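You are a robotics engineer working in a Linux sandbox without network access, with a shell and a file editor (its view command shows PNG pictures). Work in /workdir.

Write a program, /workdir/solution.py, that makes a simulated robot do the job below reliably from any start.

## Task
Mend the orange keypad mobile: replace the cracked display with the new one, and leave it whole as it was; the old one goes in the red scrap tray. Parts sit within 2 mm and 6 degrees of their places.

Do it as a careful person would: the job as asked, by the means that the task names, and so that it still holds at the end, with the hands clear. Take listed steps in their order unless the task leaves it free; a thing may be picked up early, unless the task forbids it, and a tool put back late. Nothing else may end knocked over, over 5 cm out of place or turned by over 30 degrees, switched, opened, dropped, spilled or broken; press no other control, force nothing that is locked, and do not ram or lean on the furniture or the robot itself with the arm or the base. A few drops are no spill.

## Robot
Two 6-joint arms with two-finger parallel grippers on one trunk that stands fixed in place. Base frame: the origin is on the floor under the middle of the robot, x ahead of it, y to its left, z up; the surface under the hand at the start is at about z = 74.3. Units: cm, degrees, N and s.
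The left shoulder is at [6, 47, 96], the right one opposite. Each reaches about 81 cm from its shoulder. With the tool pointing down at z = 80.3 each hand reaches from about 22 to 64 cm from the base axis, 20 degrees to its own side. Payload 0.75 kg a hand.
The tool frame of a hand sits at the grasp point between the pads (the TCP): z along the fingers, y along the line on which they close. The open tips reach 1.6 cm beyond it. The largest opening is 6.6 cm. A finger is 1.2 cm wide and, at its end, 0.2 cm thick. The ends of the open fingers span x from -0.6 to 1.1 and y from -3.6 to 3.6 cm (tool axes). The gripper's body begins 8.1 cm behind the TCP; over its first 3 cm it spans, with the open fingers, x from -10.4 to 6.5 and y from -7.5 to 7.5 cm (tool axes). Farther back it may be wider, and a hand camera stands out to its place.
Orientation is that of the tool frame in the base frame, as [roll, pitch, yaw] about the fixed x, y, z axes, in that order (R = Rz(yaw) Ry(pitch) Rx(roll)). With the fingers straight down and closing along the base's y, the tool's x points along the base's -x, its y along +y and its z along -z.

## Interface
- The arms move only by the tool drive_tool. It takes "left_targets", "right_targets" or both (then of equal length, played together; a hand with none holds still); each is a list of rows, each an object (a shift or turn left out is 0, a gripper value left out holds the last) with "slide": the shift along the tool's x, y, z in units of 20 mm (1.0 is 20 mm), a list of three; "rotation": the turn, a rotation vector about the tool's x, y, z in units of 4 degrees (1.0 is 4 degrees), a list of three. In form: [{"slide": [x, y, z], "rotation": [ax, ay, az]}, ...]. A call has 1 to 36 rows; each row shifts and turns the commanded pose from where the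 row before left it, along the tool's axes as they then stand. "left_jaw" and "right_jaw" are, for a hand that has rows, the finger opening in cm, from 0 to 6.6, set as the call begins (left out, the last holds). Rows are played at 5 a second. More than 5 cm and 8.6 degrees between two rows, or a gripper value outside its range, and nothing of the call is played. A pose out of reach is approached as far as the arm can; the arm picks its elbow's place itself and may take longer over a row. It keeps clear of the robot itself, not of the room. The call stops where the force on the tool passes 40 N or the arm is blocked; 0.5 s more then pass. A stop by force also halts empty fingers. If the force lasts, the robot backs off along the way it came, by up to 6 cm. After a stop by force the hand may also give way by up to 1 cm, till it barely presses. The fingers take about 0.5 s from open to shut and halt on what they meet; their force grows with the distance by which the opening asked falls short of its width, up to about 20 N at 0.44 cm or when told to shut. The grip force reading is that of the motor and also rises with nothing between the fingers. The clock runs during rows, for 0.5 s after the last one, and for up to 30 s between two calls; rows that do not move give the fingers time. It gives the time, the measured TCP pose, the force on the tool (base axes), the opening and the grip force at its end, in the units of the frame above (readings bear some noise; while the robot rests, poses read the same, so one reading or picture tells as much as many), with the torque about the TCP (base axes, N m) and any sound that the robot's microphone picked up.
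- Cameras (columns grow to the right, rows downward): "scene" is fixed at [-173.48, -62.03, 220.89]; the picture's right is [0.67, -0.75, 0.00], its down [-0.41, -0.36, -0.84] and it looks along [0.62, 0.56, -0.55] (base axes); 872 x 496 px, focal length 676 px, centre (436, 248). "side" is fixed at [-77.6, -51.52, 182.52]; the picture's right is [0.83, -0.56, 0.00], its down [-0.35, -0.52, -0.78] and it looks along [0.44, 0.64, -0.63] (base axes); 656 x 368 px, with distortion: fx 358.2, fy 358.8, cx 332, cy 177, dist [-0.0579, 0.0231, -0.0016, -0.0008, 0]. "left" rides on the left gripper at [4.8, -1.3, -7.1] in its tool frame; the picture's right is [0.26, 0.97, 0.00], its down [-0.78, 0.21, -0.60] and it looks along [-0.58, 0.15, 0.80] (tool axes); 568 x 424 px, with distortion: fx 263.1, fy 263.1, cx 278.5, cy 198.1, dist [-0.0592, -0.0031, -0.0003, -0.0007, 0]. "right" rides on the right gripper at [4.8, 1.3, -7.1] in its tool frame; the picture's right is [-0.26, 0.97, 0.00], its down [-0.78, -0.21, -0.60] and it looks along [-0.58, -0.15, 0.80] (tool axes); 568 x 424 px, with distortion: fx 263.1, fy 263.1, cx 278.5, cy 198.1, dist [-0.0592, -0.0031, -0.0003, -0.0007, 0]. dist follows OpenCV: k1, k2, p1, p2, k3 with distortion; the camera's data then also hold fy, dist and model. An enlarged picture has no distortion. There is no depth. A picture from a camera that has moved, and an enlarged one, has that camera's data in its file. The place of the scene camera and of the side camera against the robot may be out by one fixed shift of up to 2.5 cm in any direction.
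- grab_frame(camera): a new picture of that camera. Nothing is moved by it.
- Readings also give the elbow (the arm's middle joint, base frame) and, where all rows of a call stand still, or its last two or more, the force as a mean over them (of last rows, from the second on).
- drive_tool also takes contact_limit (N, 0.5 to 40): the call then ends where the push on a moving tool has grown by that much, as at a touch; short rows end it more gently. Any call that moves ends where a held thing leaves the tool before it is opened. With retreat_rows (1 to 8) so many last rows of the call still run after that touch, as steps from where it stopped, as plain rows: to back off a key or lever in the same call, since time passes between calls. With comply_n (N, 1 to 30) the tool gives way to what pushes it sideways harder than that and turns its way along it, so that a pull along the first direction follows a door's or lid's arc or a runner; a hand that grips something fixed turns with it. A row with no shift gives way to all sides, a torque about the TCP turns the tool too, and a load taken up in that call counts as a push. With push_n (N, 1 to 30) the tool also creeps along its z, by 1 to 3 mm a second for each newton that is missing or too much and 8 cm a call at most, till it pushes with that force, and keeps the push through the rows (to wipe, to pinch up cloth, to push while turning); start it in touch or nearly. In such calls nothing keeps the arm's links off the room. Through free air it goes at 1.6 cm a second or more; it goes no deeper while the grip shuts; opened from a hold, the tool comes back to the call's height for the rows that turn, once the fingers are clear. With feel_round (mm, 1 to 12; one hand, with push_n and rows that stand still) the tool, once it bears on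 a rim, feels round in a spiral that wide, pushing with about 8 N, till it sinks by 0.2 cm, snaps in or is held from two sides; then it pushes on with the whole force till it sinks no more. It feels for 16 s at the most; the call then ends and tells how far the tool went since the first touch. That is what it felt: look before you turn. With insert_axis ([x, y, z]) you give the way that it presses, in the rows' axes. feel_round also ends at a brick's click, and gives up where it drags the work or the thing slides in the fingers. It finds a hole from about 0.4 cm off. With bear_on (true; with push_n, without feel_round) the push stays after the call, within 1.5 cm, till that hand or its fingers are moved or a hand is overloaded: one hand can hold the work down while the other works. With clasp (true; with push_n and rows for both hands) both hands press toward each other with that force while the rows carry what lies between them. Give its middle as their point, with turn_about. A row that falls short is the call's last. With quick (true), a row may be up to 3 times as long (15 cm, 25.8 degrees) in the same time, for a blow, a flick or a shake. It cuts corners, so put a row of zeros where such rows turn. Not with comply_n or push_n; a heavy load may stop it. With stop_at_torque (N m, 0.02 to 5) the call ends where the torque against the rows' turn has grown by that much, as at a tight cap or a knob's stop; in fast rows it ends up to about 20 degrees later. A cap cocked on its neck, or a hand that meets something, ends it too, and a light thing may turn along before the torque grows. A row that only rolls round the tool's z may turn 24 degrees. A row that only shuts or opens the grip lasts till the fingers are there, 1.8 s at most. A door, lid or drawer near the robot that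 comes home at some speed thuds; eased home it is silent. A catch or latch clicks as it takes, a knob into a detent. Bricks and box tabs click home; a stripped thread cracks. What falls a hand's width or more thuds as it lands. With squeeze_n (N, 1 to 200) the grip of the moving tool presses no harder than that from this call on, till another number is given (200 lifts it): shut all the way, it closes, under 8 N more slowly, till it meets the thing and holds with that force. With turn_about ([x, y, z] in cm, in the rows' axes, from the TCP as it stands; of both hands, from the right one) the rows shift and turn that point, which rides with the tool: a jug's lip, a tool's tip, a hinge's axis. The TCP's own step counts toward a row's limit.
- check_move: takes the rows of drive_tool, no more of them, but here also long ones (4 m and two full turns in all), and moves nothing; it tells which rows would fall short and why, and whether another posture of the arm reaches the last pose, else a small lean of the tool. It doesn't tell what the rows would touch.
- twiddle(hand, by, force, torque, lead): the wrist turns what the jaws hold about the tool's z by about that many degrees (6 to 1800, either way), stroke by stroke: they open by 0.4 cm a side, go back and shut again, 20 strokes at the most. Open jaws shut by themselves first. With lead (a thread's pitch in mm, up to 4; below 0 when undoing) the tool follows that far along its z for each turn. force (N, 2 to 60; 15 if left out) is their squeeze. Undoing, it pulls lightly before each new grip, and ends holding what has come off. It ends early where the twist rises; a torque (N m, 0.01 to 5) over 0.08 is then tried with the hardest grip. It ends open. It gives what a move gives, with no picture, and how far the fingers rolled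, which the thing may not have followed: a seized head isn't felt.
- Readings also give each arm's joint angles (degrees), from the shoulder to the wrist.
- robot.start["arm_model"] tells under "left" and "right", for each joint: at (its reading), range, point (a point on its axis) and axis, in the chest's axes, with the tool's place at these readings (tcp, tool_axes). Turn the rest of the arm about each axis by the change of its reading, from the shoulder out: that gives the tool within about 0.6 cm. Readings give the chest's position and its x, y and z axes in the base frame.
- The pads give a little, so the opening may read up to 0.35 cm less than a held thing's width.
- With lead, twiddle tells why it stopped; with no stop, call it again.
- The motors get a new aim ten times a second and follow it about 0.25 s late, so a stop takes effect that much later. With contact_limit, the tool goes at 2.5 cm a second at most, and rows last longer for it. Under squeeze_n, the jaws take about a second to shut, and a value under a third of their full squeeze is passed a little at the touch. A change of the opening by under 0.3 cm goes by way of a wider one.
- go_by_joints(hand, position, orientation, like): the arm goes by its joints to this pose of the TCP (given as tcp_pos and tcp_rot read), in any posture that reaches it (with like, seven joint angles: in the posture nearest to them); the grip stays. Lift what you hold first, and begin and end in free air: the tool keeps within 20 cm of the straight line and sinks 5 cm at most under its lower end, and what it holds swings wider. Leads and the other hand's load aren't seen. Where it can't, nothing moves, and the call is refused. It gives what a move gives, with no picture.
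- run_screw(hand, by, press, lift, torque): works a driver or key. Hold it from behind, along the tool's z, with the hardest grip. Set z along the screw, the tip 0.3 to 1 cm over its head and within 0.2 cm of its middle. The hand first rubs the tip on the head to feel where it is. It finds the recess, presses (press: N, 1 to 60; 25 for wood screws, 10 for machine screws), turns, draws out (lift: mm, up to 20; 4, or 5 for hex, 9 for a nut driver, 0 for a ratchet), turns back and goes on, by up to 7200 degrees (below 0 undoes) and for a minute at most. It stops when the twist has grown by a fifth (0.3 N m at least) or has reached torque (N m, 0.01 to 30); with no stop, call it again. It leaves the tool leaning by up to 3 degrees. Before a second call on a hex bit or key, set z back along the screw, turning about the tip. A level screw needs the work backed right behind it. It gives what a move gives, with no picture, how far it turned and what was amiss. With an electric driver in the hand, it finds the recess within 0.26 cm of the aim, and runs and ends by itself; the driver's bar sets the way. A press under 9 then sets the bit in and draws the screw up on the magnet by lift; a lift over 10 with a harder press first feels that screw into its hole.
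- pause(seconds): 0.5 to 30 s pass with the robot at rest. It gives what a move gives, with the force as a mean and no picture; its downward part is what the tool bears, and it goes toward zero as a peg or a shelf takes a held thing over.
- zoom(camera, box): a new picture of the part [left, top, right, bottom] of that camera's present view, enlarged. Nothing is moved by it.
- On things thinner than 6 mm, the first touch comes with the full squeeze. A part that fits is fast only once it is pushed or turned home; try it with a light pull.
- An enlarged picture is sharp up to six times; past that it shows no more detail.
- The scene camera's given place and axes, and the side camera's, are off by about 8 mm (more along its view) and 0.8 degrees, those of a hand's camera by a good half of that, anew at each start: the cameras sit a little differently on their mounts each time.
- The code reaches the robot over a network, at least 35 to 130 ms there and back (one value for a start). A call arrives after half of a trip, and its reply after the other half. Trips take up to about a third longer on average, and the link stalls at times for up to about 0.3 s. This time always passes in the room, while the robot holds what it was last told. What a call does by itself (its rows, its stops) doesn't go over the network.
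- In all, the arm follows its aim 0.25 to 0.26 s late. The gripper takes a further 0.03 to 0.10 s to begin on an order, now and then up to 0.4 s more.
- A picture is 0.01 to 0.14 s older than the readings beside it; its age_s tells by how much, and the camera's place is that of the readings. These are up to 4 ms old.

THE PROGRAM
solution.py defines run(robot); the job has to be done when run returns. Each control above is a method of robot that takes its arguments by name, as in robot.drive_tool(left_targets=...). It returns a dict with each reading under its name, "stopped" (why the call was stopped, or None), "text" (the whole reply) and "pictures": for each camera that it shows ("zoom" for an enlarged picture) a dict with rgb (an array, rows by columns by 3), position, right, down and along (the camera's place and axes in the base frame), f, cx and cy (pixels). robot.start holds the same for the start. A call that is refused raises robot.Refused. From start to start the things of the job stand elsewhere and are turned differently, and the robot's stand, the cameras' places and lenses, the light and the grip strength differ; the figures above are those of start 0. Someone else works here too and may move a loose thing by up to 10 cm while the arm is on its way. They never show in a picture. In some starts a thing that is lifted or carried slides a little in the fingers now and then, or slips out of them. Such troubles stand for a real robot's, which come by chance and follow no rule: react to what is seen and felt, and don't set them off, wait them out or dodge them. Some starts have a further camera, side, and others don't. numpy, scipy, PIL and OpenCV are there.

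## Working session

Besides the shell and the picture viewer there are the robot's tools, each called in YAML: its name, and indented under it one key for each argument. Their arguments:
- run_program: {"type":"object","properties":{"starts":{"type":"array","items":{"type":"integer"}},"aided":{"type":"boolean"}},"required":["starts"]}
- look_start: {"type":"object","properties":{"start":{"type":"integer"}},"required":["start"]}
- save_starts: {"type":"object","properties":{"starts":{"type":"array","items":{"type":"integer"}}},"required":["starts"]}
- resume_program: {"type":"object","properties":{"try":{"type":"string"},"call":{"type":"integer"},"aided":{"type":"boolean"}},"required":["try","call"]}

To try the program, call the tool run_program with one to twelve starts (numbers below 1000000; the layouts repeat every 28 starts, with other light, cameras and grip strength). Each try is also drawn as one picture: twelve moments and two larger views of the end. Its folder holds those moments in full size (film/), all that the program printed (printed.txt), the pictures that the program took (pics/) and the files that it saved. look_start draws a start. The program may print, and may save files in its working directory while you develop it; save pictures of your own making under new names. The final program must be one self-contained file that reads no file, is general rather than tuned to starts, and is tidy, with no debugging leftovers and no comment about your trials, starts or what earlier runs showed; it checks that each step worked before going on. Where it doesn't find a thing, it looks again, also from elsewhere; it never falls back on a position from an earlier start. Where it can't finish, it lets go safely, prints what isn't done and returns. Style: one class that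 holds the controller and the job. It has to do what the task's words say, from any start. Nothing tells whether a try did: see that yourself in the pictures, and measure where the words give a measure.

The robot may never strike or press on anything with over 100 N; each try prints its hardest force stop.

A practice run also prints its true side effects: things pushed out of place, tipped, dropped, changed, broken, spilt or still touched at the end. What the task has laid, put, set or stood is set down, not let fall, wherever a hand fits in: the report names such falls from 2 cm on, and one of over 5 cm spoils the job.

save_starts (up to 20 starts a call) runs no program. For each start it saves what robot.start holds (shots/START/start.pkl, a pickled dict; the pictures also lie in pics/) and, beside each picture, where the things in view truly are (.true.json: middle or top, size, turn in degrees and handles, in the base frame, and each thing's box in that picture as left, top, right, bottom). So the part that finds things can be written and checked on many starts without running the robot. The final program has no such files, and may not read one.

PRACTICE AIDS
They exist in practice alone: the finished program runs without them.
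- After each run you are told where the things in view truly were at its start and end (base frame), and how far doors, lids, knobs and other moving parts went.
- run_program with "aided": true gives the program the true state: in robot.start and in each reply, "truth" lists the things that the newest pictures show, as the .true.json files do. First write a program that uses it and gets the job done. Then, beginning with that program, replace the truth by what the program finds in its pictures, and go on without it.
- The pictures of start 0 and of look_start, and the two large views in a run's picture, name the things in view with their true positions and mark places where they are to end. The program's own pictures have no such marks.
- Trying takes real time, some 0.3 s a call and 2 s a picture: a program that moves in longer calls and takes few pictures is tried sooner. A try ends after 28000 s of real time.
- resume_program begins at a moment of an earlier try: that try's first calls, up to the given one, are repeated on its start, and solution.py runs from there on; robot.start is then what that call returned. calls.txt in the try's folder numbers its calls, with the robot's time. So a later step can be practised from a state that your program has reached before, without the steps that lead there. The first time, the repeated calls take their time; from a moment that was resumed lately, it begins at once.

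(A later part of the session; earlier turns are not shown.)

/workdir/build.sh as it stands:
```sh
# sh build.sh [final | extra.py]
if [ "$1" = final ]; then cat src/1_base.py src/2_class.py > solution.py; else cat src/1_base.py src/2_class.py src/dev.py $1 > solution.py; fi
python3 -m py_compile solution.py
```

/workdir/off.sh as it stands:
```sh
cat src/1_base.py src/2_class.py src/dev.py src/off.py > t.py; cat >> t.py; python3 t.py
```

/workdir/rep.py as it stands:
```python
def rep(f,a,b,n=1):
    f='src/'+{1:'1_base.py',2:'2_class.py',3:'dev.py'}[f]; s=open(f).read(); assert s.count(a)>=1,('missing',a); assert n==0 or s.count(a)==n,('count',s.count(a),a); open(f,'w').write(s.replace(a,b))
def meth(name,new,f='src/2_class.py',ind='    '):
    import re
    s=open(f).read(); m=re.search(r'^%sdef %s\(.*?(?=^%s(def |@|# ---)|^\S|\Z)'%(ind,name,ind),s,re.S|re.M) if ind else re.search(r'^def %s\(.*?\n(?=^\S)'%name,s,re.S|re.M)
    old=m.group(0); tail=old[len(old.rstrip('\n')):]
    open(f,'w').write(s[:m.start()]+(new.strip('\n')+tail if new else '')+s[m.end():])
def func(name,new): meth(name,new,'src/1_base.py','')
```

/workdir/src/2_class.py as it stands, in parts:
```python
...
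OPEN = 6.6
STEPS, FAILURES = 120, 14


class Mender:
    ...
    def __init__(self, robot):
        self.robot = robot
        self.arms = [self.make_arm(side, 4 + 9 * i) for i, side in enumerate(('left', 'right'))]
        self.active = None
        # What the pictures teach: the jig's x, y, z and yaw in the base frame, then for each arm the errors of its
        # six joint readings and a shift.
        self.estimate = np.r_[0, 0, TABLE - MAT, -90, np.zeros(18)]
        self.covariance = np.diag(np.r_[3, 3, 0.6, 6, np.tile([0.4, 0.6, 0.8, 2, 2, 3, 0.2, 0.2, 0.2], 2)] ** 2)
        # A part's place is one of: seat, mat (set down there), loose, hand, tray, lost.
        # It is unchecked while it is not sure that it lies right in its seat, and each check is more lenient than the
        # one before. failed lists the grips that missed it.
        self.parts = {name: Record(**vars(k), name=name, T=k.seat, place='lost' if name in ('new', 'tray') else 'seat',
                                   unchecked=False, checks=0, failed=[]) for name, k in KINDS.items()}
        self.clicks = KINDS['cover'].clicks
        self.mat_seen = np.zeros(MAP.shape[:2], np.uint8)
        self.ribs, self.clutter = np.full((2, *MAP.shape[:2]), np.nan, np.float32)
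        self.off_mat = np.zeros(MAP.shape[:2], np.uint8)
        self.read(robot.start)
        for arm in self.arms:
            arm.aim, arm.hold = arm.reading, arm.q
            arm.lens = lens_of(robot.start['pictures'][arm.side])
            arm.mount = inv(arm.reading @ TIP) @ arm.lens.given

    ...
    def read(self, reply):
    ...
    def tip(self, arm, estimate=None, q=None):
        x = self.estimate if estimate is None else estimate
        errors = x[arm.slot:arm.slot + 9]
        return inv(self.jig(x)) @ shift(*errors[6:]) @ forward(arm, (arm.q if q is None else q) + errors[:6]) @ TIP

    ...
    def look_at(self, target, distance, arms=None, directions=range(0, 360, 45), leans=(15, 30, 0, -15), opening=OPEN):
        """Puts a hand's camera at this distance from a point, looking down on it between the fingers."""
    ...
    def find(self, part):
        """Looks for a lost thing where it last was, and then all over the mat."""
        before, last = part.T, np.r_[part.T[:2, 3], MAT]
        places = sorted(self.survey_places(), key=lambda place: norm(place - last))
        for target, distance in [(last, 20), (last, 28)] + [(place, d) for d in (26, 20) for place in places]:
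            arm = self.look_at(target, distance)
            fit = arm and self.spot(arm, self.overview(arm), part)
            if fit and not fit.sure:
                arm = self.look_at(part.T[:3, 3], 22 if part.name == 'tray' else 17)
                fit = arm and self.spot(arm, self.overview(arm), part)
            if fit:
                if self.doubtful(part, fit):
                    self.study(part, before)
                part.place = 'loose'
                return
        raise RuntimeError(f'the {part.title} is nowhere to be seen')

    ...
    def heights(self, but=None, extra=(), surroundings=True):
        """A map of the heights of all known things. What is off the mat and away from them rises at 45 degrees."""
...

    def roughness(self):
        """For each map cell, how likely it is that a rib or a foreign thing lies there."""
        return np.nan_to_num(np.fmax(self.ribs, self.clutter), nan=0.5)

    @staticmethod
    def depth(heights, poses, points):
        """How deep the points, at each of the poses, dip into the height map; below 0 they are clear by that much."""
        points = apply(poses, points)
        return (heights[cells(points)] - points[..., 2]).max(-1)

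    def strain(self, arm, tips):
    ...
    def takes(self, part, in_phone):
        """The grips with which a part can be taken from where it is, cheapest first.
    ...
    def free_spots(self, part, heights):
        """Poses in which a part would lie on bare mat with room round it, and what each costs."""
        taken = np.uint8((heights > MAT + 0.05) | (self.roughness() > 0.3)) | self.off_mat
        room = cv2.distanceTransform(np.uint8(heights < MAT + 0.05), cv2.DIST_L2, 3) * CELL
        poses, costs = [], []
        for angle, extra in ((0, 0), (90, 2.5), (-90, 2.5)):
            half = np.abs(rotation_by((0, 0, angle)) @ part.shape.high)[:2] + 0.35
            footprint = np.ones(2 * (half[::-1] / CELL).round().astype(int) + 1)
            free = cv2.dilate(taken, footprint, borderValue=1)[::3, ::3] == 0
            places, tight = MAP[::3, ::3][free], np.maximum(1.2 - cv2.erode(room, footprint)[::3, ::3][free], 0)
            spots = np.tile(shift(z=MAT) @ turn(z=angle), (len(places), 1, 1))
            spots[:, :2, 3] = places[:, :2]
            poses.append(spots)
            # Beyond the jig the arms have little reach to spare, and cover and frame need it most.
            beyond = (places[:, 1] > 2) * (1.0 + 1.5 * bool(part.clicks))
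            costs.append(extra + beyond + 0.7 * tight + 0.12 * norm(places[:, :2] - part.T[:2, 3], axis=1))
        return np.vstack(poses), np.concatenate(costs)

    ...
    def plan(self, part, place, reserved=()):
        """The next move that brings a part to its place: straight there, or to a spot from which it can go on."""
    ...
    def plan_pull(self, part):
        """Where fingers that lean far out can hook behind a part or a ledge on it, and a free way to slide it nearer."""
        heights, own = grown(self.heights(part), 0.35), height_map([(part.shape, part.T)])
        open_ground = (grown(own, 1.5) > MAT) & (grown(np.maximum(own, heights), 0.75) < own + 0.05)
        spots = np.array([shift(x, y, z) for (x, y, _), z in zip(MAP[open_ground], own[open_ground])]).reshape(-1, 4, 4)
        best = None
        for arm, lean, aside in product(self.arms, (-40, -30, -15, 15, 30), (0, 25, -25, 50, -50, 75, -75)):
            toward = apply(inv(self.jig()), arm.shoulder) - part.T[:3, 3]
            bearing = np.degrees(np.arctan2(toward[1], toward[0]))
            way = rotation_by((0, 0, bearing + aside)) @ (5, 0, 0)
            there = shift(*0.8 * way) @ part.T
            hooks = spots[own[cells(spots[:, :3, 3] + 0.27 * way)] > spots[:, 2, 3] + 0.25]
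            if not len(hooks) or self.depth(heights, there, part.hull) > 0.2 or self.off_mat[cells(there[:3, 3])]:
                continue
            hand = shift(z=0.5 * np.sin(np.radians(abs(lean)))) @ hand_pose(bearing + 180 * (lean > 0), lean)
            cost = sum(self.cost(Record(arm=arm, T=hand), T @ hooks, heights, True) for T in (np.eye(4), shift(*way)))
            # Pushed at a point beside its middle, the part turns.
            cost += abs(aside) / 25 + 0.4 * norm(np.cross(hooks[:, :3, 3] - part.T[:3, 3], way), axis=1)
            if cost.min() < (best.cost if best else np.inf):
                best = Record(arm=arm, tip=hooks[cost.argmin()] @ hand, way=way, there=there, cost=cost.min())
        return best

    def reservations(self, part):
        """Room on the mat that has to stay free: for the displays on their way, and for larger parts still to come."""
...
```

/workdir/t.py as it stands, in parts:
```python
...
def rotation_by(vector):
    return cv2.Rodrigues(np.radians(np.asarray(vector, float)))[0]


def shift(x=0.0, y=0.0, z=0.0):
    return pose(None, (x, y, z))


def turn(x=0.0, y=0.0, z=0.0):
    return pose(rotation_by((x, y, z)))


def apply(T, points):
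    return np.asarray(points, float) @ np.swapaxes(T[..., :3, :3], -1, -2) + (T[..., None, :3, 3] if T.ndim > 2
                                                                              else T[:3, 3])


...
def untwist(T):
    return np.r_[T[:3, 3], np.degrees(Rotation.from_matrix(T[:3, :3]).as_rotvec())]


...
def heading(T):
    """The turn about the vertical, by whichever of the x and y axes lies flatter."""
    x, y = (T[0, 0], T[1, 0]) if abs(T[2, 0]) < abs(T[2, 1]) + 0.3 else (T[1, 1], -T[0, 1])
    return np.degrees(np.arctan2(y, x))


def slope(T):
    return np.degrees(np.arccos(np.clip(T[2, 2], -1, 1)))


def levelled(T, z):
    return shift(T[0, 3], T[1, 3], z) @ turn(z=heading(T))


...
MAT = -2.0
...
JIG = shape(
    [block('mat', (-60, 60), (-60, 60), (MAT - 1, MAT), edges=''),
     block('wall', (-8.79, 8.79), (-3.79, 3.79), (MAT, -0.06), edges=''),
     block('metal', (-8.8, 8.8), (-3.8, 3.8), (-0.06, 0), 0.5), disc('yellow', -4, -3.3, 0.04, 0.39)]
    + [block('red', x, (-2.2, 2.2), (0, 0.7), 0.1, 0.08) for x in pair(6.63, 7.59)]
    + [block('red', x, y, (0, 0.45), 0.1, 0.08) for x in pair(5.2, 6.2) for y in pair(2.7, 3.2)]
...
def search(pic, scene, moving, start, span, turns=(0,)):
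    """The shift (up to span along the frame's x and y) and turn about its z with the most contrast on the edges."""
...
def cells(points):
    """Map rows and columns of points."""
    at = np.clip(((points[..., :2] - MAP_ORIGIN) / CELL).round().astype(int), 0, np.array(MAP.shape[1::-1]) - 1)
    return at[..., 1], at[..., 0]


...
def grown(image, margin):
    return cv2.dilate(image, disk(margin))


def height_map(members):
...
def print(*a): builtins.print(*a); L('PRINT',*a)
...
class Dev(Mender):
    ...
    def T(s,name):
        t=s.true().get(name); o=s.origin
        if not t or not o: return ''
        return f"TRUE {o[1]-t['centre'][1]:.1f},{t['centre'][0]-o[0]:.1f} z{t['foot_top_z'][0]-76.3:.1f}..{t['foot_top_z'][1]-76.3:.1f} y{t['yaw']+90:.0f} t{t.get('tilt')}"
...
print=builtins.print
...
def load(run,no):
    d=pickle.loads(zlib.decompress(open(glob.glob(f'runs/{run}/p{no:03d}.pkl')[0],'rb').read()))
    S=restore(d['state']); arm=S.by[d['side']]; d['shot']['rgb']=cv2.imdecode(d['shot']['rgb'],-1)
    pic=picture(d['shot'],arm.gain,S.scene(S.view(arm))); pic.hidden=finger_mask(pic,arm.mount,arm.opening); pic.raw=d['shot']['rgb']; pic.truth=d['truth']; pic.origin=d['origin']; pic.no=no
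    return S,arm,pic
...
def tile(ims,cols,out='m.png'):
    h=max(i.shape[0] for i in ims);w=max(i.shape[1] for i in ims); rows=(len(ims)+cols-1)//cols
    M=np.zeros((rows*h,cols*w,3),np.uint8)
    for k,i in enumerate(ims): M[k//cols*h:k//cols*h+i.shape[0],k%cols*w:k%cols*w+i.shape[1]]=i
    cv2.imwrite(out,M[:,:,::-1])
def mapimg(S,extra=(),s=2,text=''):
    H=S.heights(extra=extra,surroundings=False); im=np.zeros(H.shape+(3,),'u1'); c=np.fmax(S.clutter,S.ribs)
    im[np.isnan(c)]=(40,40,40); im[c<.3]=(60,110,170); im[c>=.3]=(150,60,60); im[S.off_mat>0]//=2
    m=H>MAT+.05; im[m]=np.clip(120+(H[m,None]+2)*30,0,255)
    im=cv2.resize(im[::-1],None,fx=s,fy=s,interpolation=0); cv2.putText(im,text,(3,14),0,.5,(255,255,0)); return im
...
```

```bash
cd /workdir && sed -n 391,526p src/2_class.py; sh off.sh <<'E'
ims=[]
for no in (65,68,70):
    S,arm,pic=load('048_start235',no)
    part=S.parts['board']
    if no==70: part.T=shift(-6.8,8.1,-2)@turn(z=-19); part.place='loose'
    print(no,untwist(part.T),part.place)
    for ip in (True,False):
        g=S.takes(part,ip); print(' takes',ip,len(g),[(x.arm.side,x.turn,round(heading(x.T)),round(np.degrees(np.arcsin(x.T[2,0]))),round(x.cost,1)) for x in g[:6]])
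    h=grown(S.heights(part),.35); sp,c=S.free_spots(part,h); print(' spots',len(sp),[untwist(x)[[0,1,5]] for x in sp[:60:6]])
    m=S.plan(part,'seat'); print(' plan',m and (m.place,m.cost,untwist(m.goal)))
    ims.append(mapimg(S))
ims.append(cv2.imread('runs/048_start235/v070board.jpg')[:,:,::-1])
tile(ims,2)
E
```

```text
    def ground(self, part):
        """A map of the heights of what a part can lie on."""
        under = [other for other in self.known(part) if other.place != 'hand' and other.name not in ABOVE[part.name]]
        return height_map([(JIG, np.eye(4))] + [(other.shape, other.T) for other in under])

    def rested(self, arm, part, T, heights):
        """The pose T, moved along the camera's line of sight till the part rests on the things under it."""
        ray = apply(T, part.middle) - (self.tip(arm) @ arm.mount)[:3, 3]
        hull = part.hull * (0.88, 0.88, 1)
        rises = np.arange(MAT, heights.max() + 0.1, 0.1) - apply(T, hull)[:, 2].min()
        poses = np.array([shift(*ray / ray[2] * rise) @ T for rise in rises])
        return poses[np.argmax(self.depth(heights, poses, hull) < 0.06)]

    @staticmethod
    def tipped(part, vector):
        return shift(*part.middle) @ turn(*vector) @ shift(*-part.middle)

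    def leaning(self, arm, part, level, heights):
        """Poses near a level one in which a part leans on something, with support on both sides of its middle."""
        found = []
        for downhill in np.array([(0, 1, 0), (0, -1, 0), (1, 0, 0), (-1, 0, 0)]):
            for angle in (12, 22, 33, 44, 56, 70):
                tilt = self.tipped(part, np.cross((0, 0, angle), downhill))
                beyond, options = (apply(tilt, part.hull) - part.middle) @ downhill > 0, []
                for offset in (0, 0.7, -0.7):
                    T = self.rested(arm, part, level @ shift(*downhill * offset) @ tilt, heights)
                    play = -min(self.depth(heights, T, part.hull[side] * 0.9) for side in (beyond, ~beyond))
                    options.append((play + 0.3 * abs(offset), T))
                found.append(min(options, key=lambda option: option[0]))
        return [T for play, T in sorted(found, key=lambda option: option[0])[:6] if play < 0.6]

    def laid_flat(self, arm, part, guess, heights):
        """The pose in which a part lies flat where the guess shows it."""
        level = shift(*apply(guess, part.middle)) @ turn(z=heading(guess)) @ shift(*-part.middle)
        return levelled(guess, MAT) if part.name == 'tray' else self.rested(arm, part, level, heights)

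    def measure_loose(self, arm, pic, part, guess, span):
        """Fits a part that lies flat on what is under it, or else leans; one that has tumbled, as the guess has it."""
        if part.name in SMALL and slope(guess) > TUMBLED:
            return self.measure_tumbled(arm, pic, part, [guess], span)
        turns, heights = (0, -4, 4, -8, 8), self.ground(part)
        level = self.laid_flat(arm, part, guess, heights)
        sigma = (0.5, 0.5, 0.08, 0.8, 0.8, 5)
        flat = self.measure(arm, pic, part, [level], sigma, span, turns)
        if not (flat.good and flat.share > 0.8):
            # The search may have caught a stronger edge beside the part's own.
            flat = max(flat, self.measure(arm, pic, part, [level], sigma), key=lambda fit: fit.score)
        if flat.good and flat.share > 0.8 or part.name == 'tray':
            return flat
        middles = [shift(z=0.4 * (level[2, 3] < MAT + 0.1)) @ level]
        if guess[2, 3] > 0 and abs(guess[2, 3] - level[2, 3]) > 0.4:
            middles.append(shift(z=0.3) @ guess)
        x, y = np.minimum(np.degrees(np.arctan(0.5 / part.shape.high[1::-1])), 25)
        slopes = [(x, 0), (-x, 0), (0, y), (0, -y)]
        slopes += [(a / 2, b / 2) for a, b in slopes if abs(a + b) > 20]
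        starts = [guess] + [middle @ turn(a, b) for middle in middles for a, b in slopes]
        starts += self.leaning(arm, part, level, heights)
        return self.likelier(part, flat, self.measure(arm, pic, part, starts, (0.5, 0.5, 0.6, 8, 8, 6), span, turns))

    def measure_tumbled(self, arm, pic, part, starts, span):
        level_axes = pose(starts[0][:3, :3].T, part.middle)
        return self.measure(arm, pic, part, starts, (0.5, 0.5, 0.15, 7, 7, 8), span, axes=level_axes)

    def tumbles(self, arm, pic, part, guess):
        """The best fits of a small part that lies near the guess on a side or upside down."""
        heights, fits = self.ground(part), []
        level = self.laid_flat(arm, part, guess, heights)
        for vector in [(90, 0), (180, 0)] + [(0, 90)] * (part.symmetry > 90):
            for angle in range(0, 180, 15):
                start = self.rested(arm, part, level @ turn(z=angle) @ self.tipped(part, vector), heights)
                fits.append(self.measure_tumbled(arm, pic, part, [start], part.shape.high[:2].max() / 2 + 0.5))
        return self.ranked(fits)[:2]

    @staticmethod
    def ranked(fits):
        """Sorts fits to one picture by their merit, which counts the edges found and all the colour explained."""
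        most = max(1, *(fit.explained for fit in fits))
        for fit in fits:
            fit.merit = fit.share * min(1, fit.count / 20) + fit.explained / most
        return sorted(fits, key=lambda fit: -fit.merit)

    def all_fits(self, arm, pic, part, guess):
        """Fits of a part that lies somewhere near the guess, turned any way."""
        step = 90 if 0.7 < part.shape.high[1] / part.shape.high[0] < 1.4 else 180
        fits = [self.measure_loose(arm, pic, part, guess @ turn(z=angle), 1.2) for angle in range(0, part.symmetry, step)]
        best = max(fits, key=lambda fit: (fit.good, fit.score))
        return self.ranked([best] + self.tumbles(arm, pic, part, guess)) if self.doubtful(part, best) else [best]

    @staticmethod
    def doubtful(part, fit):
        """Whether this is a small part that may have tumbled."""
        return part.name in SMALL and not (fit.sure and fit.share > 0.9 and slope(fit.pose) < 10)

    def study(self, part, before):
        """Looks at a small part from all round, and takes the pose that fits all the views best.

        Where two fit about as well, the one wins that is turned more like the pose it had before.
        """
        looks, poses = [], [part.T]
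        for direction in range(0, 360, 90):
            arm = self.look_at(apply(part.T, part.middle), 18, directions=direction + np.array([0, -30, 30]),
                               leans=(0, -10, 10))
            if arm:
                self.overview(arm)
                pic = self.close_up(arm, part, 2)
                looks.append((copy(self), copy(arm), pic))
                guess = self.laid_flat(arm, part, part.T, self.ground(part))
                poses += [fit.pose for fit in self.all_fits(arm, pic, part, guess)[:2]]
        if not looks:
            return
        candidates = []
        for T, vector in product(poses, ((0, 0, 0), (180, 0, 0), (0, 180, 0), (0, 0, 180))):
            twin = T @ self.tipped(part, vector)
            if all(apart(part.shape, twin, other) > 0.4 for other in candidates):
                candidates.append(twin)
        table = [[then.measure_tumbled(arm, pic, part, [T], 0.5) for T in candidates] for then, arm, pic in looks]
        for fits in table:
            self.ranked(fits)
        fits = max(zip(*table), key=lambda fits: sum(fit.merit + 0.04 * fit.pose[:3, 2] @ before[:3, 2] for fit in fits))
        best = max(fits, key=lambda fit: fit.score).pose
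        sights = [(inv(then.view(arm))[:3, 3], apply(fit.pose, part.middle))
                  for (then, arm, _), fit in zip(looks, fits) if fit.good]
        best = shift(*crossing(sights, apply(best, part.middle))) @ best
        self.adopt(part, shift(z=np.clip(self.depth(self.ground(part), best, part.hull), -0.4, 0)) @ best)

    @staticmethod
    def adopt(part, T):
        """Notes a part's pose; of those that look alike, the one that is turned least from the last."""
        twins = [T @ turn(z=angle) for angle in range(0, 360, part.symmetry)]
        part.T = min(twins, key=lambda twin: norm(gap(part.T, twin)[3:]))

    @staticmethod
    def likelier(part, plain, odd):
        """Of two fits the plain one, unless the odd one is clearly better and clearly different."""
        alike = plain.good and apart(part.shape, plain.pose, odd.pose) < 0.3
        return odd if odd.score > plain.score + 0.08 and not alike else plain
65 [-2.79 10.15 -2.03 -0.33  0.2   0.48] mat
 takes True 0 []
 takes False 0 []
 spots 2 [array([-6.  ,  7.75,  0.  ])]
 plan None
68 [-7.19  9.99 -2.02 -0.03  0.1  -1.75] loose
 takes True 0 []
 takes False 3 [('left', 90, -90, 25, np.float64(6.0)), ('left', 90, -90, 30, np.float64(6.9)), ('left', 90, 90, -25, np.float64(8.5))]
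 spots 0 []
 plan None
70 [ -6.8   8.1  -2.    0.    0.  -19. ] loose
 takes True 0 []
 takes False 6 [('left', 90, 90, 15, np.float64(5.3)), ('left', 90, -90, 20, np.float64(5.4)), ('left', 90, -90, 25, np.float64(5.8)), ('left', 90, -90, 30, np.float64(6.3)), ('left', 90, -90, -15, np.float64(7.8)), ('left', 90, 90, -25, np.float64(8.3))]
 spots 0 []
 plan None
```

View /workdir/m.png

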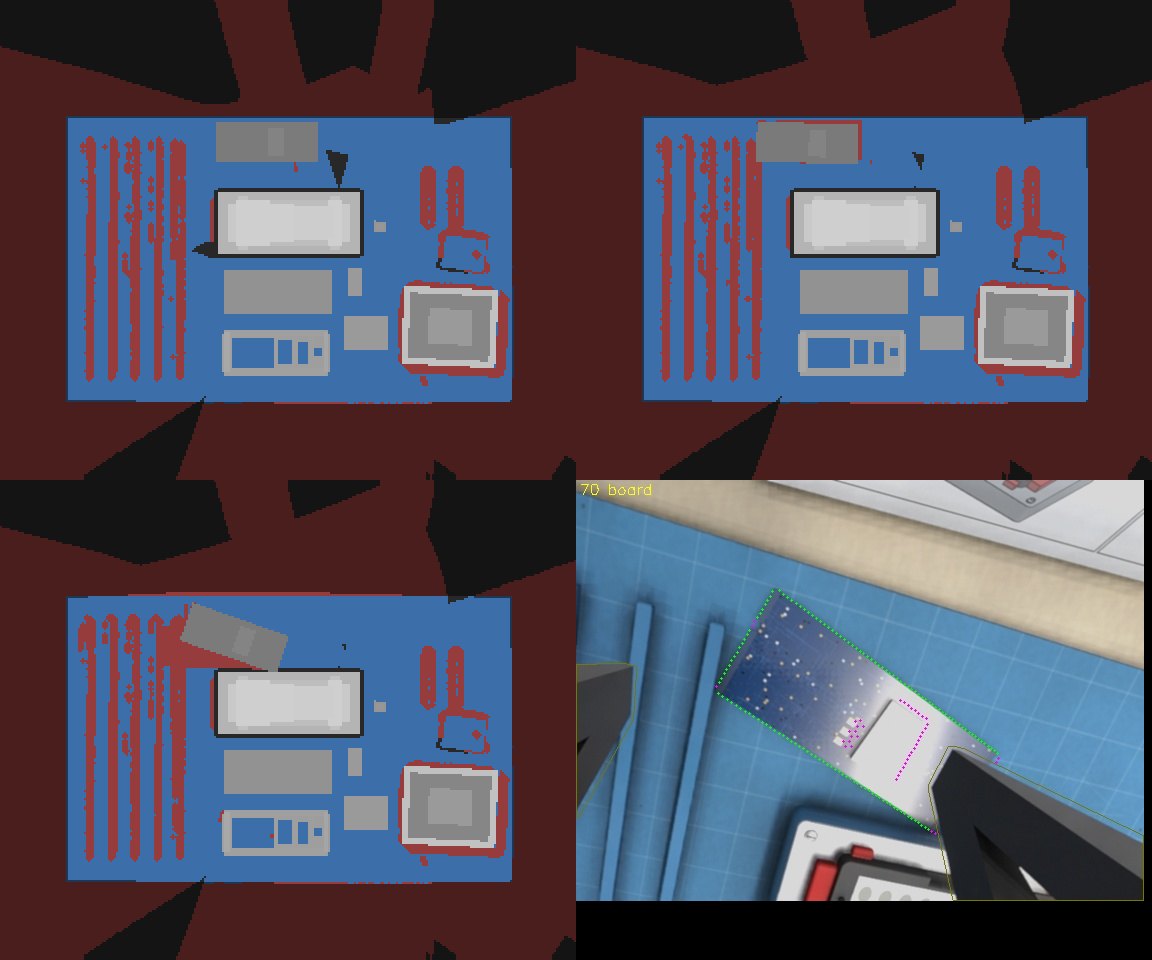

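```bash
cd /workdir && cat dev/reach.py; sed -n 684,756p src/2_class.py; grep -h -A14 "== pick board from seat" runs/04[678]_*/log.txt | grep "carry to" | sed 's/  */ /g' | sort | uniq -c | sort -rn | head -30; grep -h "== pick board from mat" runs/04[678]_*/log.txt | awk '{print $11, $(NF-4),$(NF-2),$NF}' | sort | uniq -c | sort -k5 -n | tail -12
```

```text
import re
for run in RUNS:
    log=open(f'runs/{run}/log.txt').read()
    for name in NAMES:
        k=log.rindex(f'== pick {name} from'); no=int(re.search(r'p(\d+) ',log[k:])[1])
        S,arm,pic=load(run,no); part=S.parts[name]; T0=part.T; rng=np.random.default_rng(1); res=[]; bad=[]
        H=grown(S.heights(part),.5)
        for i in range(400):
            a=rng.uniform(0,2*np.pi); T=shift(*rng.uniform(4,10)*np.array([np.cos(a),np.sin(a)]))@levelled(T0,MAT)@turn(z=rng.uniform(-20,20))
            if S.depth(H,T,part.hull)>.1: continue
            part.T,part.place=T,'loose'; r='-'
            for k in range(3):
                if S.plan(part,'seat'): r=str(k); break
                p=S.plan_pull(part)
                if not p: break
                part.T=shift(*p.way)@part.T
            res.append(r)
            if r=='-': bad.append(T[:2,3].round(0).tolist())
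            if len(res)>=14: break
        print(run,S.estimate[:2].round(),name,T0[:2,3].round(),''.join(res),bad[:4])
    @staticmethod
    def survey_places():
        return [np.array([x, y, MAT]) for x, y in ((18, 4), (18, -11), (4, -13), (-8, -13), (-8, 6))]

    def find_phone(self):
        """Finds the mat in the first pictures and the phone on it, and sets both hands' cameras by the phone."""
        table = np.stack(np.meshgrid(np.arange(15, 75.0), np.arange(-50, 50.0), [TABLE]), -1)[:, :, 0]
        votes = np.zeros(table.shape[:2])
        for shot in self.robot.start['pictures'].values():
            pic = picture(shot)
            X = apply(inv(pic.given), table)
            uv = project(pic, X)
            votes += in_view(pic, uv) * (X[..., 2] > 0.5 * norm(X, axis=-1)) * bluish(sample(pic.rgb, uv))
        self.estimate[:2] = table[votes > 0, :2].mean(0) if votes.any() else table.mean((0, 1))[:2]
        for arm in self.arms:
            self.take_aim(arm)
            self.retire(arm)
        for arm in self.arms:
            for target in [(0, 0, MAT), (0, -8, MAT), (-10, 0, MAT), (10, 0, MAT), (0, 8, MAT), (0, -16, MAT)]:
                if self.look_at(np.array(target), 28, [arm]) and self.calibrate(arm) and self.first_fix(arm):
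                    break
            else:
                raise RuntimeError(f'the {arm.side} camera does not find the phone')
            if self.look_at(np.zeros(3), 18, [arm]):
                self.fix(arm, self.photograph(arm), 1.2)

    def calibrate(self, arm):
        """Measures where the camera sits against the fingertips, from their outline at two openings."""
        shots = []
        corners = project(arm.lens, apply(inv(arm.mount), finger_edges(OPEN)[0]))
        box = np.r_[np.maximum(corners.min(0) - 30, 0), np.minimum(corners.max(0) + 30, arm.lens.size)]
        for opening in (2.5, OPEN):
            self.relax(arm, opening)
            shots.append((self.photograph(arm, box), arm.opening))
        mount, share = fit_mount(arm.mount, shots)
        if share > 0.5:
            arm.mount = mount
        return share > 0.5

    def first_fix(self, arm):
        """Finds the closed phone in a picture while the camera's place may still be far out."""
        pic, view, cover = self.photograph(arm), self.view(arm), self.parts['cover']
        bare_mat = [(shape([block('mat', (-90, 90), (-90, 90), (MAT - 1, MAT))], 90), view)]
        for found in sightings(pic, view, bare_mat, cover, [(cover.seat[2, 3], True)]):
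            sight = unit((view @ found)[:3, 3])
            for farther, angle in ((d, angle) for d in (0, -1.3, 1.3, -2.6, 2.6, -4, 4) for angle in (0, 180)):
                fit = self.fit_phone(pic, shift(*sight * farther) @ view @ found @ turn(z=angle) @ inv(cover.seat))
                if fit.share > 0.8 and fit.count > 200:
                    if arm is self.arms[0]:
                        jig = self.jig() @ inv(view) @ fit.T
                        self.estimate[[0, 1, 3]] = *jig[:2, 3], heading(jig)
                    return self.fix(arm, pic, 0.3, fit.T)
        return False

    @staticmethod
    def fit_phone(pic, view):
        """Fits the jig with the closed phone, leaving out the cover's stripes, which are easily taken for each other."""
        scene = [(JIG, view), (shape(COVER_BODY), view @ KINDS['cover'].seat)]
        start = search(pic, scene, [0, 1], view, 1.2, (-6, -3, 0, 3, 6))
        return refine(pic, moved(scene, [0, 1], start @ inv(view)), [0, 1], start, (1, 1, 1.5, 6, 6, 3), (10, 6, 4, 3, 2))

    def survey(self):
        """Maps the mat and finds the tray and the new display."""
        for target in self.survey_places():
            arm = self.look_at(target, 27)
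            if arm:
                pic = self.overview(arm)
                for part in (self.parts['tray'], self.parts['new']):
                    fit = part.place == 'lost' and self.spot(arm, pic, part)
                    if fit and fit.sure:
                        part.place = 'loose'

    # ---------------------------------------------------------------- planning
      6  carry to [-5.25 8.5 -2. 0. -0. 0. ]
      4  carry to [-5.25 7.75 -2. 0. -0. 0. ]
      3  carry to [16.5 -4.25 -2. -0. 0. -0. ]
      3  carry to [-4.5 7.75 -2. 0. -0. 0. ]
      2  carry to [-6. 7.75 -2. -0. -0. 0. ]
      1  carry to [19.5 -4.25 -2. 0. 0. 0. ]
      1  carry to [-6. 8.5 -2. 0. -0. 0. ]
      1  carry to [-6. 7.75 -2. 0. 0. 0. ]
      1  carry to [-6. 7.75 -2. 0. -0. 0. ]
      1  carry to [-4.5 8.5 -2. 0. -0. 0. ]
      1  carry to [-2.25 8.5 -2. 0. -0. 0. ]
      1  carry to [-1.5 8.5 -2. 0. -0. 0. ]
      1  carry to [ 9.75 8.5 -2. -0. 0. -0. ]
      1  carry to [ 6.75 8.5 -2. -0. 0. -0. ]
      1  carry to [ 6. 7.75 -2. -0. 0. -0. ]
      1  carry to [ 5.25 7.75 -2. -0. 0. -0. ]
      1  carry to [ 4.5 7.75 -2. -0. 0. -0. ]
      1  carry to [ 4.5 10. -2. -0. 0. -0. ]
      1  carry to [ 18.75 -16.25 -2. 0. 0. 0. ]
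      1  carry to [ 18. -14.75 -2. -0. 0. -0. ]
      1  carry to [ 1.5 8.5 -2. 0. -0. 0. ]
      1  carry to [ 1.5 7.75 -2. 0. 0. 0. ]
      1  carry to [ 0.75 8.5 -2. 0. -0. 0. ]
      2 left 0 15 0.4
      2 right 180 10 0.4
      2 right 180 15 0.4
      5 left 180 20 0.4
      1 right -0 20 0.5
      1 left 0 15 0.7
      1 left 0 15 0.8
      1 left 180 25 1.1
      1 right -0 25 1.4
      1 left 180 25 2.4
      1 left 180 25 2.5
      1 left -90 30 4.5
```

```bash
cd /workdir && python3 - <<'E'
from rep import *
meth('roughness','''    def roughness(self):
        """For each map cell, how likely it is that a rib or a foreign thing lies there.

        A narrow gap between the views is taken to be like its surroundings.
        """
        seen = np.nan_to_num(np.fmax(self.ribs, self.clutter), nan=-1)
        by_jig = grown(height_map([(JIG, np.eye(4))]), 0.6) > MAT
        filled = np.where((seen < 0) & ~by_jig, grown(seen, 1.5), seen)
        return np.where(filled < 0, 0.5, filled)
''')
meth('lose','''    @staticmethod
    def lose(part, why):
        """Ends the step, so that the thing is looked for."""
        part.place, part.losses = 'lost', part.losses + 1
        raise RuntimeError(f'the {part.title} {why}')
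''')
rep(2,'''        taken = np.uint8((heights > MAT + 0.05) | (self.roughness() > 0.3)) | self.off_mat
''','''        last_seen = height_map([(other.shape, other.T) for other in self.parts.values() if other.place == 'lost'])
        taken = np.uint8((np.maximum(heights, last_seen) > MAT + 0.05) | (self.roughness() > 0.3)) | self.off_mat
''')
rep(2,"unchecked=False, checks=0, failed=[])","unchecked=False, checks=0, losses=0, failed=[])")
rep(2,'''        for target, distance in [(last, 20), (last, 28)] + [(place, d) for d in (26, 20) for place in places]:
            arm = self.look_at(target, distance)
''','''        # Glare can spoil a view, so each further search is made from another side.
        aside = rotation_by((0, 0, 137 * part.losses)) @ (5, 0, 0) * (part.losses > 1)
        for target, distance in [(last, 20), (last, 28)] + [(place, d) for d in (26, 20) for place in places]:
            arm = self.look_at(target + aside, distance)
''')
rep(2,'''                arm = self.look_at(part.T[:3, 3], 22 if part.name == 'tray' else 17)
''','''                arm = self.look_at(part.T[:3, 3] + aside / 2, 22 if part.name == 'tray' else 17)
''')
rep(2,'''                part.place = 'loose'
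                return
        raise RuntimeError(f'the {part.title} is nowhere to be seen')''','''                part.place = 'loose'
                self.clutter[grown(height_map([(part.shape, part.T)]), 1) > MAT] = 0
                return
        raise RuntimeError(f'the {part.title} is nowhere to be seen')''')
rep(2,'''        for arm, lean, aside in product(self.arms, (-40, -30, -15, 15, 30), (0, 25, -25, 50, -50, 75, -75)):
''','''        for arm, lean, aside, length in product(self.arms, (-40, -30, -15, 15, 30), range(-75, 76, 25), (4, 2.5)):
''')
rep(2,'''            way = rotation_by((0, 0, bearing + aside)) @ (5, 0, 0)
            there = shift(*0.8 * way) @ part.T
            hooks = spots[own[cells(spots[:, :3, 3] + 0.27 * way)] > spots[:, 2, 3] + 0.25]
''','''            direction = rotation_by((0, 0, bearing + aside))[:, 0]
            way, there = (length + 1) * direction, shift(*length * direction) @ part.T
            hooks = spots[own[cells(spots[:, :3, 3] + 1.35 * direction)] > spots[:, 2, 3] + 0.25]
''')
rep(2,'''            cost += abs(aside) / 25 + 0.4 * norm(np.cross(hooks[:, :3, 3] - part.T[:3, 3], way), axis=1)
''','''            cost += 2 * norm(np.cross(hooks[:, :3, 3] - part.T[:3, 3], direction), axis=1)
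            cost -= 1.5 * length * np.cos(np.radians(aside))
''')
E
grep -n "self.roughness()" src/2_class.py
sh build.sh; cat > dev/reach.py <<'E'
import re
for run in RUNS:
    log=open(f'runs/{run}/log.txt').read()
    for name in NAMES:
        k=log.rindex(f'== pick {name} from'); no=int(re.search(r'p(\d+) ',log[k:])[1])
        S,arm,pic=load(run,no); part=S.parts[name]; T0=part.T; rng=np.random.default_rng(1); res=[]; bad=[]; t=time.process_time()
        H=grown(S.heights(part),.5)
        for i in range(800):
            a=rng.uniform(0,2*np.pi); T=shift(*rng.uniform(3,10)*np.array([np.cos(a),np.sin(a)]))@levelled(T0,MAT)@turn(z=rng.uniform(-15,15))
            if S.depth(H,T,part.hull)>.1 or S.off_mat[cells(apply(T,part.hull))].mean()>.15: continue
            part.T,part.place=T,'loose'; r='-'
            for k in range(4):
                if S.plan(part,'seat'): r=str(k); break
                p=S.plan_pull(part)
                if not p: break
                part.T=p.there
            res.append(r)
            if r=='-': bad.append(T[:2,3].round(0).tolist())
            if len(res)>=12: break
        print(run,S.estimate[:2].round(),name,T0[:2,3].round(),''.join(res),bad[:4],'%.0f'%(time.process_time()-t))
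E
(echo "RUNS=['048_start235','048_start229','048_start237','048_start239','047_start216','047_start217','046_start212']; NAMES=['board']"; cat dev/reach.py) | sh off.sh
```

```text
841:            over_clutter = self.roughness()[cells(ends)] * (ends[..., 2] < MAT + 0.9)
879:        taken = np.uint8((np.maximum(heights, last_seen) > MAT + 0.05) | (self.roughness() > 0.3)) | self.off_mat
048_start235 [45. -1.] board [-5.  9.] 001000000000 [] 1
048_start229 [50.  9.] board [-0. -0.] 010101000000 [] 4
048_start237 [45. -1.] board [7. 8.] 000000000000 [] 0
048_start239 [45. -1.] board [-6.  8.] 000010000000 [] 2
047_start216 [44. -0.] board [2. 8.] 000000000000 [] 1
047_start217 [51. -6.] board [ 19. -16.]  [] 0
046_start212 [51. -7.] board [ 18. -14.] 000000000000 [] 0
```

```bash
cd /workdir && python3 - <<'E'
from rep import *
rep(2,'''        by_jig = grown(height_map([(JIG, np.eye(4))]), 0.6) > MAT
        filled = np.where((seen < 0) & ~by_jig, grown(seen, 1.5), seen)
''','''        filled = np.where((seen < 0) & ~BESIDE_JIG, cv2.dilate(seen, np.ones((11, 11))), seen)
''')
rep(2,'''STEPS, FAILURES = 120, 14
''','''BESIDE_JIG = grown(height_map([(JIG, np.eye(4))]), 0.6) > MAT
STEPS, FAILURES = 120, 14
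''')
E
sh build.sh; sh off.sh <<'E'
S,arm,pic=load('048_start235',41); part=S.parts['board']
m=S.plan(part,'mat',S.reservations(part)); print(m.grip.arm.side,m.cost,untwist(m.goal))
S,arm,pic=load('048_start235',65)
part=S.parts['board']
for k in range(4):
    t=time.process_time()
    m=S.plan(part,'seat'); print(untwist(part.T),' plan',m and (m.place,m.cost,untwist(m.goal)),time.process_time()-t)
    if m: break
    p=S.plan_pull(part); print(p and (p.arm.side,p.tip[:3,3],180-slope(p.tip),p.way,p.cost),time.process_time()-t)
    part.T=p.there
E
grep -n -B9 -A22 "fingers missed the battery" runs/048_start231/log.txt | grep -v -e aim | sed 's/  */ /g' | cut -c1-175
```

```text
left 4.275503307153009 [-6.    7.75 -2.   -0.   -0.    0.  ]
[-2.79 10.15 -2.03 -0.33  0.2   0.48]  plan None 0.19957588699999995
('left', array([ 0.25, 10.  , -1.65]), np.float64(30.0), array([-5.  ,  0.18,  0.  ]), np.float64(-1.71723102368514)) 0.28053533799999997
[-6.79 10.29 -2.03 -0.33  0.2   0.48]  plan ('mat', np.float64(8.589106713219982), array([-6.  ,  7.75, -2.  ,  0.  , -0.  , -0.  ])) 0.10827142200000006
362-== pick battery from mat t=494.5 call 487 cpu 24 left at [-0. -0.01 0.69] dir 0 lean 15 cost 0.8
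364- p102 fix l FAILED 9/9 jump [0. 0. 0. 0. 0. 0.] tip [ 8.41 -15.38 2.28]
365- p103 see battery BAD sh0.07 n14 col-0.42 [ 7.49 -14.74 -2. 0. 0.01 -5.71] d [-0.83 0.71 -0.07 0.53 -0.18 -6.08] TRUE 5.2,-17.2 z-2.0..-1.0 y-3 t0
366- p103 see battery BAD sh0.06 n12 col-0.39 [ 8.17 -15.41 -2. 0. -0. -0.13] d [-0.16 0.04 -0.08 0.51 -0.22 -0.5 ] TRUE 5.2,-17.2 z-2.0..-1.0 y-3 t0
367- p103 see battery BAD sh0.45 n79 col0.18 [ 7.23 -16.96 -2.09 -8.06 -2.51 -0.34] d [-1.1 -1.51 -0.19 -7.56 -2.7 -0.75] TRUE 5.2,-17.2 z-2.0..-1.0 y-3 t0
368- p102 see battery ok sh1.00 n199 col0.72 [ 7.94 -15.68 -1.92 -0.14 -0.23 0.5 ] d [-0.39 -0.24 -0. 0.37 -0.44 0.12] TRUE 5.2,-17.2 z-2.0..-1.0 y-3 t0
369- settle 6 [ 0.12 0.04 0.05 -0.03 -0.35 0.24]
370- shut w 0.0 tip [ 8. -15.61 -1.21]
371:PRINT Trying again: the fingers missed the battery.
373-== pick battery from mat t=520.6 call 504 cpu 26 left at [ 0.8 -0. 0.69] dir 0 lean 15 cost 4.5
375- p104 fix l FAILED 0/0 jump [0. 0. 0. 0. 0. 0.] tip [ 8.77 -15.75 2.12]
376- p105 see battery BAD sh0.02 n3 col-0.89 [ 7.14 -16.54 -2. 0. -0. 8.51] d [-0.81 -0.85 -0.08 0.15 0.21 8. ] TRUE 2.1,-19.1 z-2.0..-1.0 y-5 t0
377- p105 see battery BAD sh0.00 n0 col-0.95 [ 7.92 -15.69 -2. 0. 0. 0.5 ] d [-0.02 -0.01 -0.08 0.14 0.22 0. ] TRUE 2.1,-19.1 z-2.0..-1.0 y-5 t0
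378- p105 see battery BAD sh0.03 n5 col-0.81 [ 8.08 -16.23 0.15 -69.94 -1.98 -4.22] d [ 0.15 -0.55 2.08 -69.83 -1.47 -4.53] TRUE 2.1,-19.1 z-2.0..-1.0 y-5 t0
379- p104 see battery BAD sh0.05 n5 col-0.18 [ 4.8 -19.03 -1.99 -0.01 0.01 8.63] d [-3.16 -3.31 -0.07 0.14 0.23 8.13] TRUE 2.1,-19.1 z-2.0..-1.0 y-5 t0
380- p104 see battery BAD sh0.00 n0 col-0.95 [ 7.92 -15.69 -2. 0. 0. 0.5 ] d [-0.02 -0.01 -0.08 0.14 0.22 0. ] TRUE 2.1,-19.1 z-2.0..-1.0 y-5 t0
381- p104 see battery BAD sh0.15 n20 col-0.03 [ 4.76 -18.8 -0.84 -13.95 0.56 -5.27] d [ -3.2 -3.09 1.09 -13.83 0.85 -5.74] TRUE 2.1,-19.1 z-2.0..-1.0 y-5 t0
382-PRINT Trying again: the battery is not where it was.
385- p106 fix l ok 38/38 jump [-0.05 0.06 -0.04 0.05 0.09 -0.07] tip [ 9.63 -14.33 7.41]
386- p107 see battery ok sh1.00 n131 col0.71 [ 2.1 -19.14 -2.03 -0.17 -0.14 -4.76] d [ 0.13 -0.12 -0.03 -0.16 -0.15 5.24] TRUE 2.1,-19.1 z-2.0..-1.0 y-5 t0
387-== pick battery from loose t=530.4 call 515 cpu 32 left at [-0.8 -0. 0.65] dir 180 lean 10 cost 3.5
389- p108 fix l FAILED 0/41 jump [0. 0. 0. 0. 0. 0.] tip [ 1.44 -19.1 2.07]
390- p109 see battery ok sh1.00 n148 col0.57 [ 2.64 -19.01 -1.91 0.39 0.55 -4.78] d [ 0.53 0.18 0.12 0.53 0.72 -0.02] TRUE 2.1,-19.1 z-2.0..-1.0 y-5 t0
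391- settle 6 [-0.03 0.01 0.08 -0.08 0.11 0.22]
392- shut w 3.89 tip [ 1.84 -18.96 -1.2 ]
393- p110 see battery ok sh1.00 n119 col0.64 [ 2.98 -18.94 -1.05 0.93 0.95 -4.69] d [ 0.06 0. -0.01 0.18 1.14 -0.04] TRUE 2.4,-19.0 z-1.2..-0.1 y-5 t1
```

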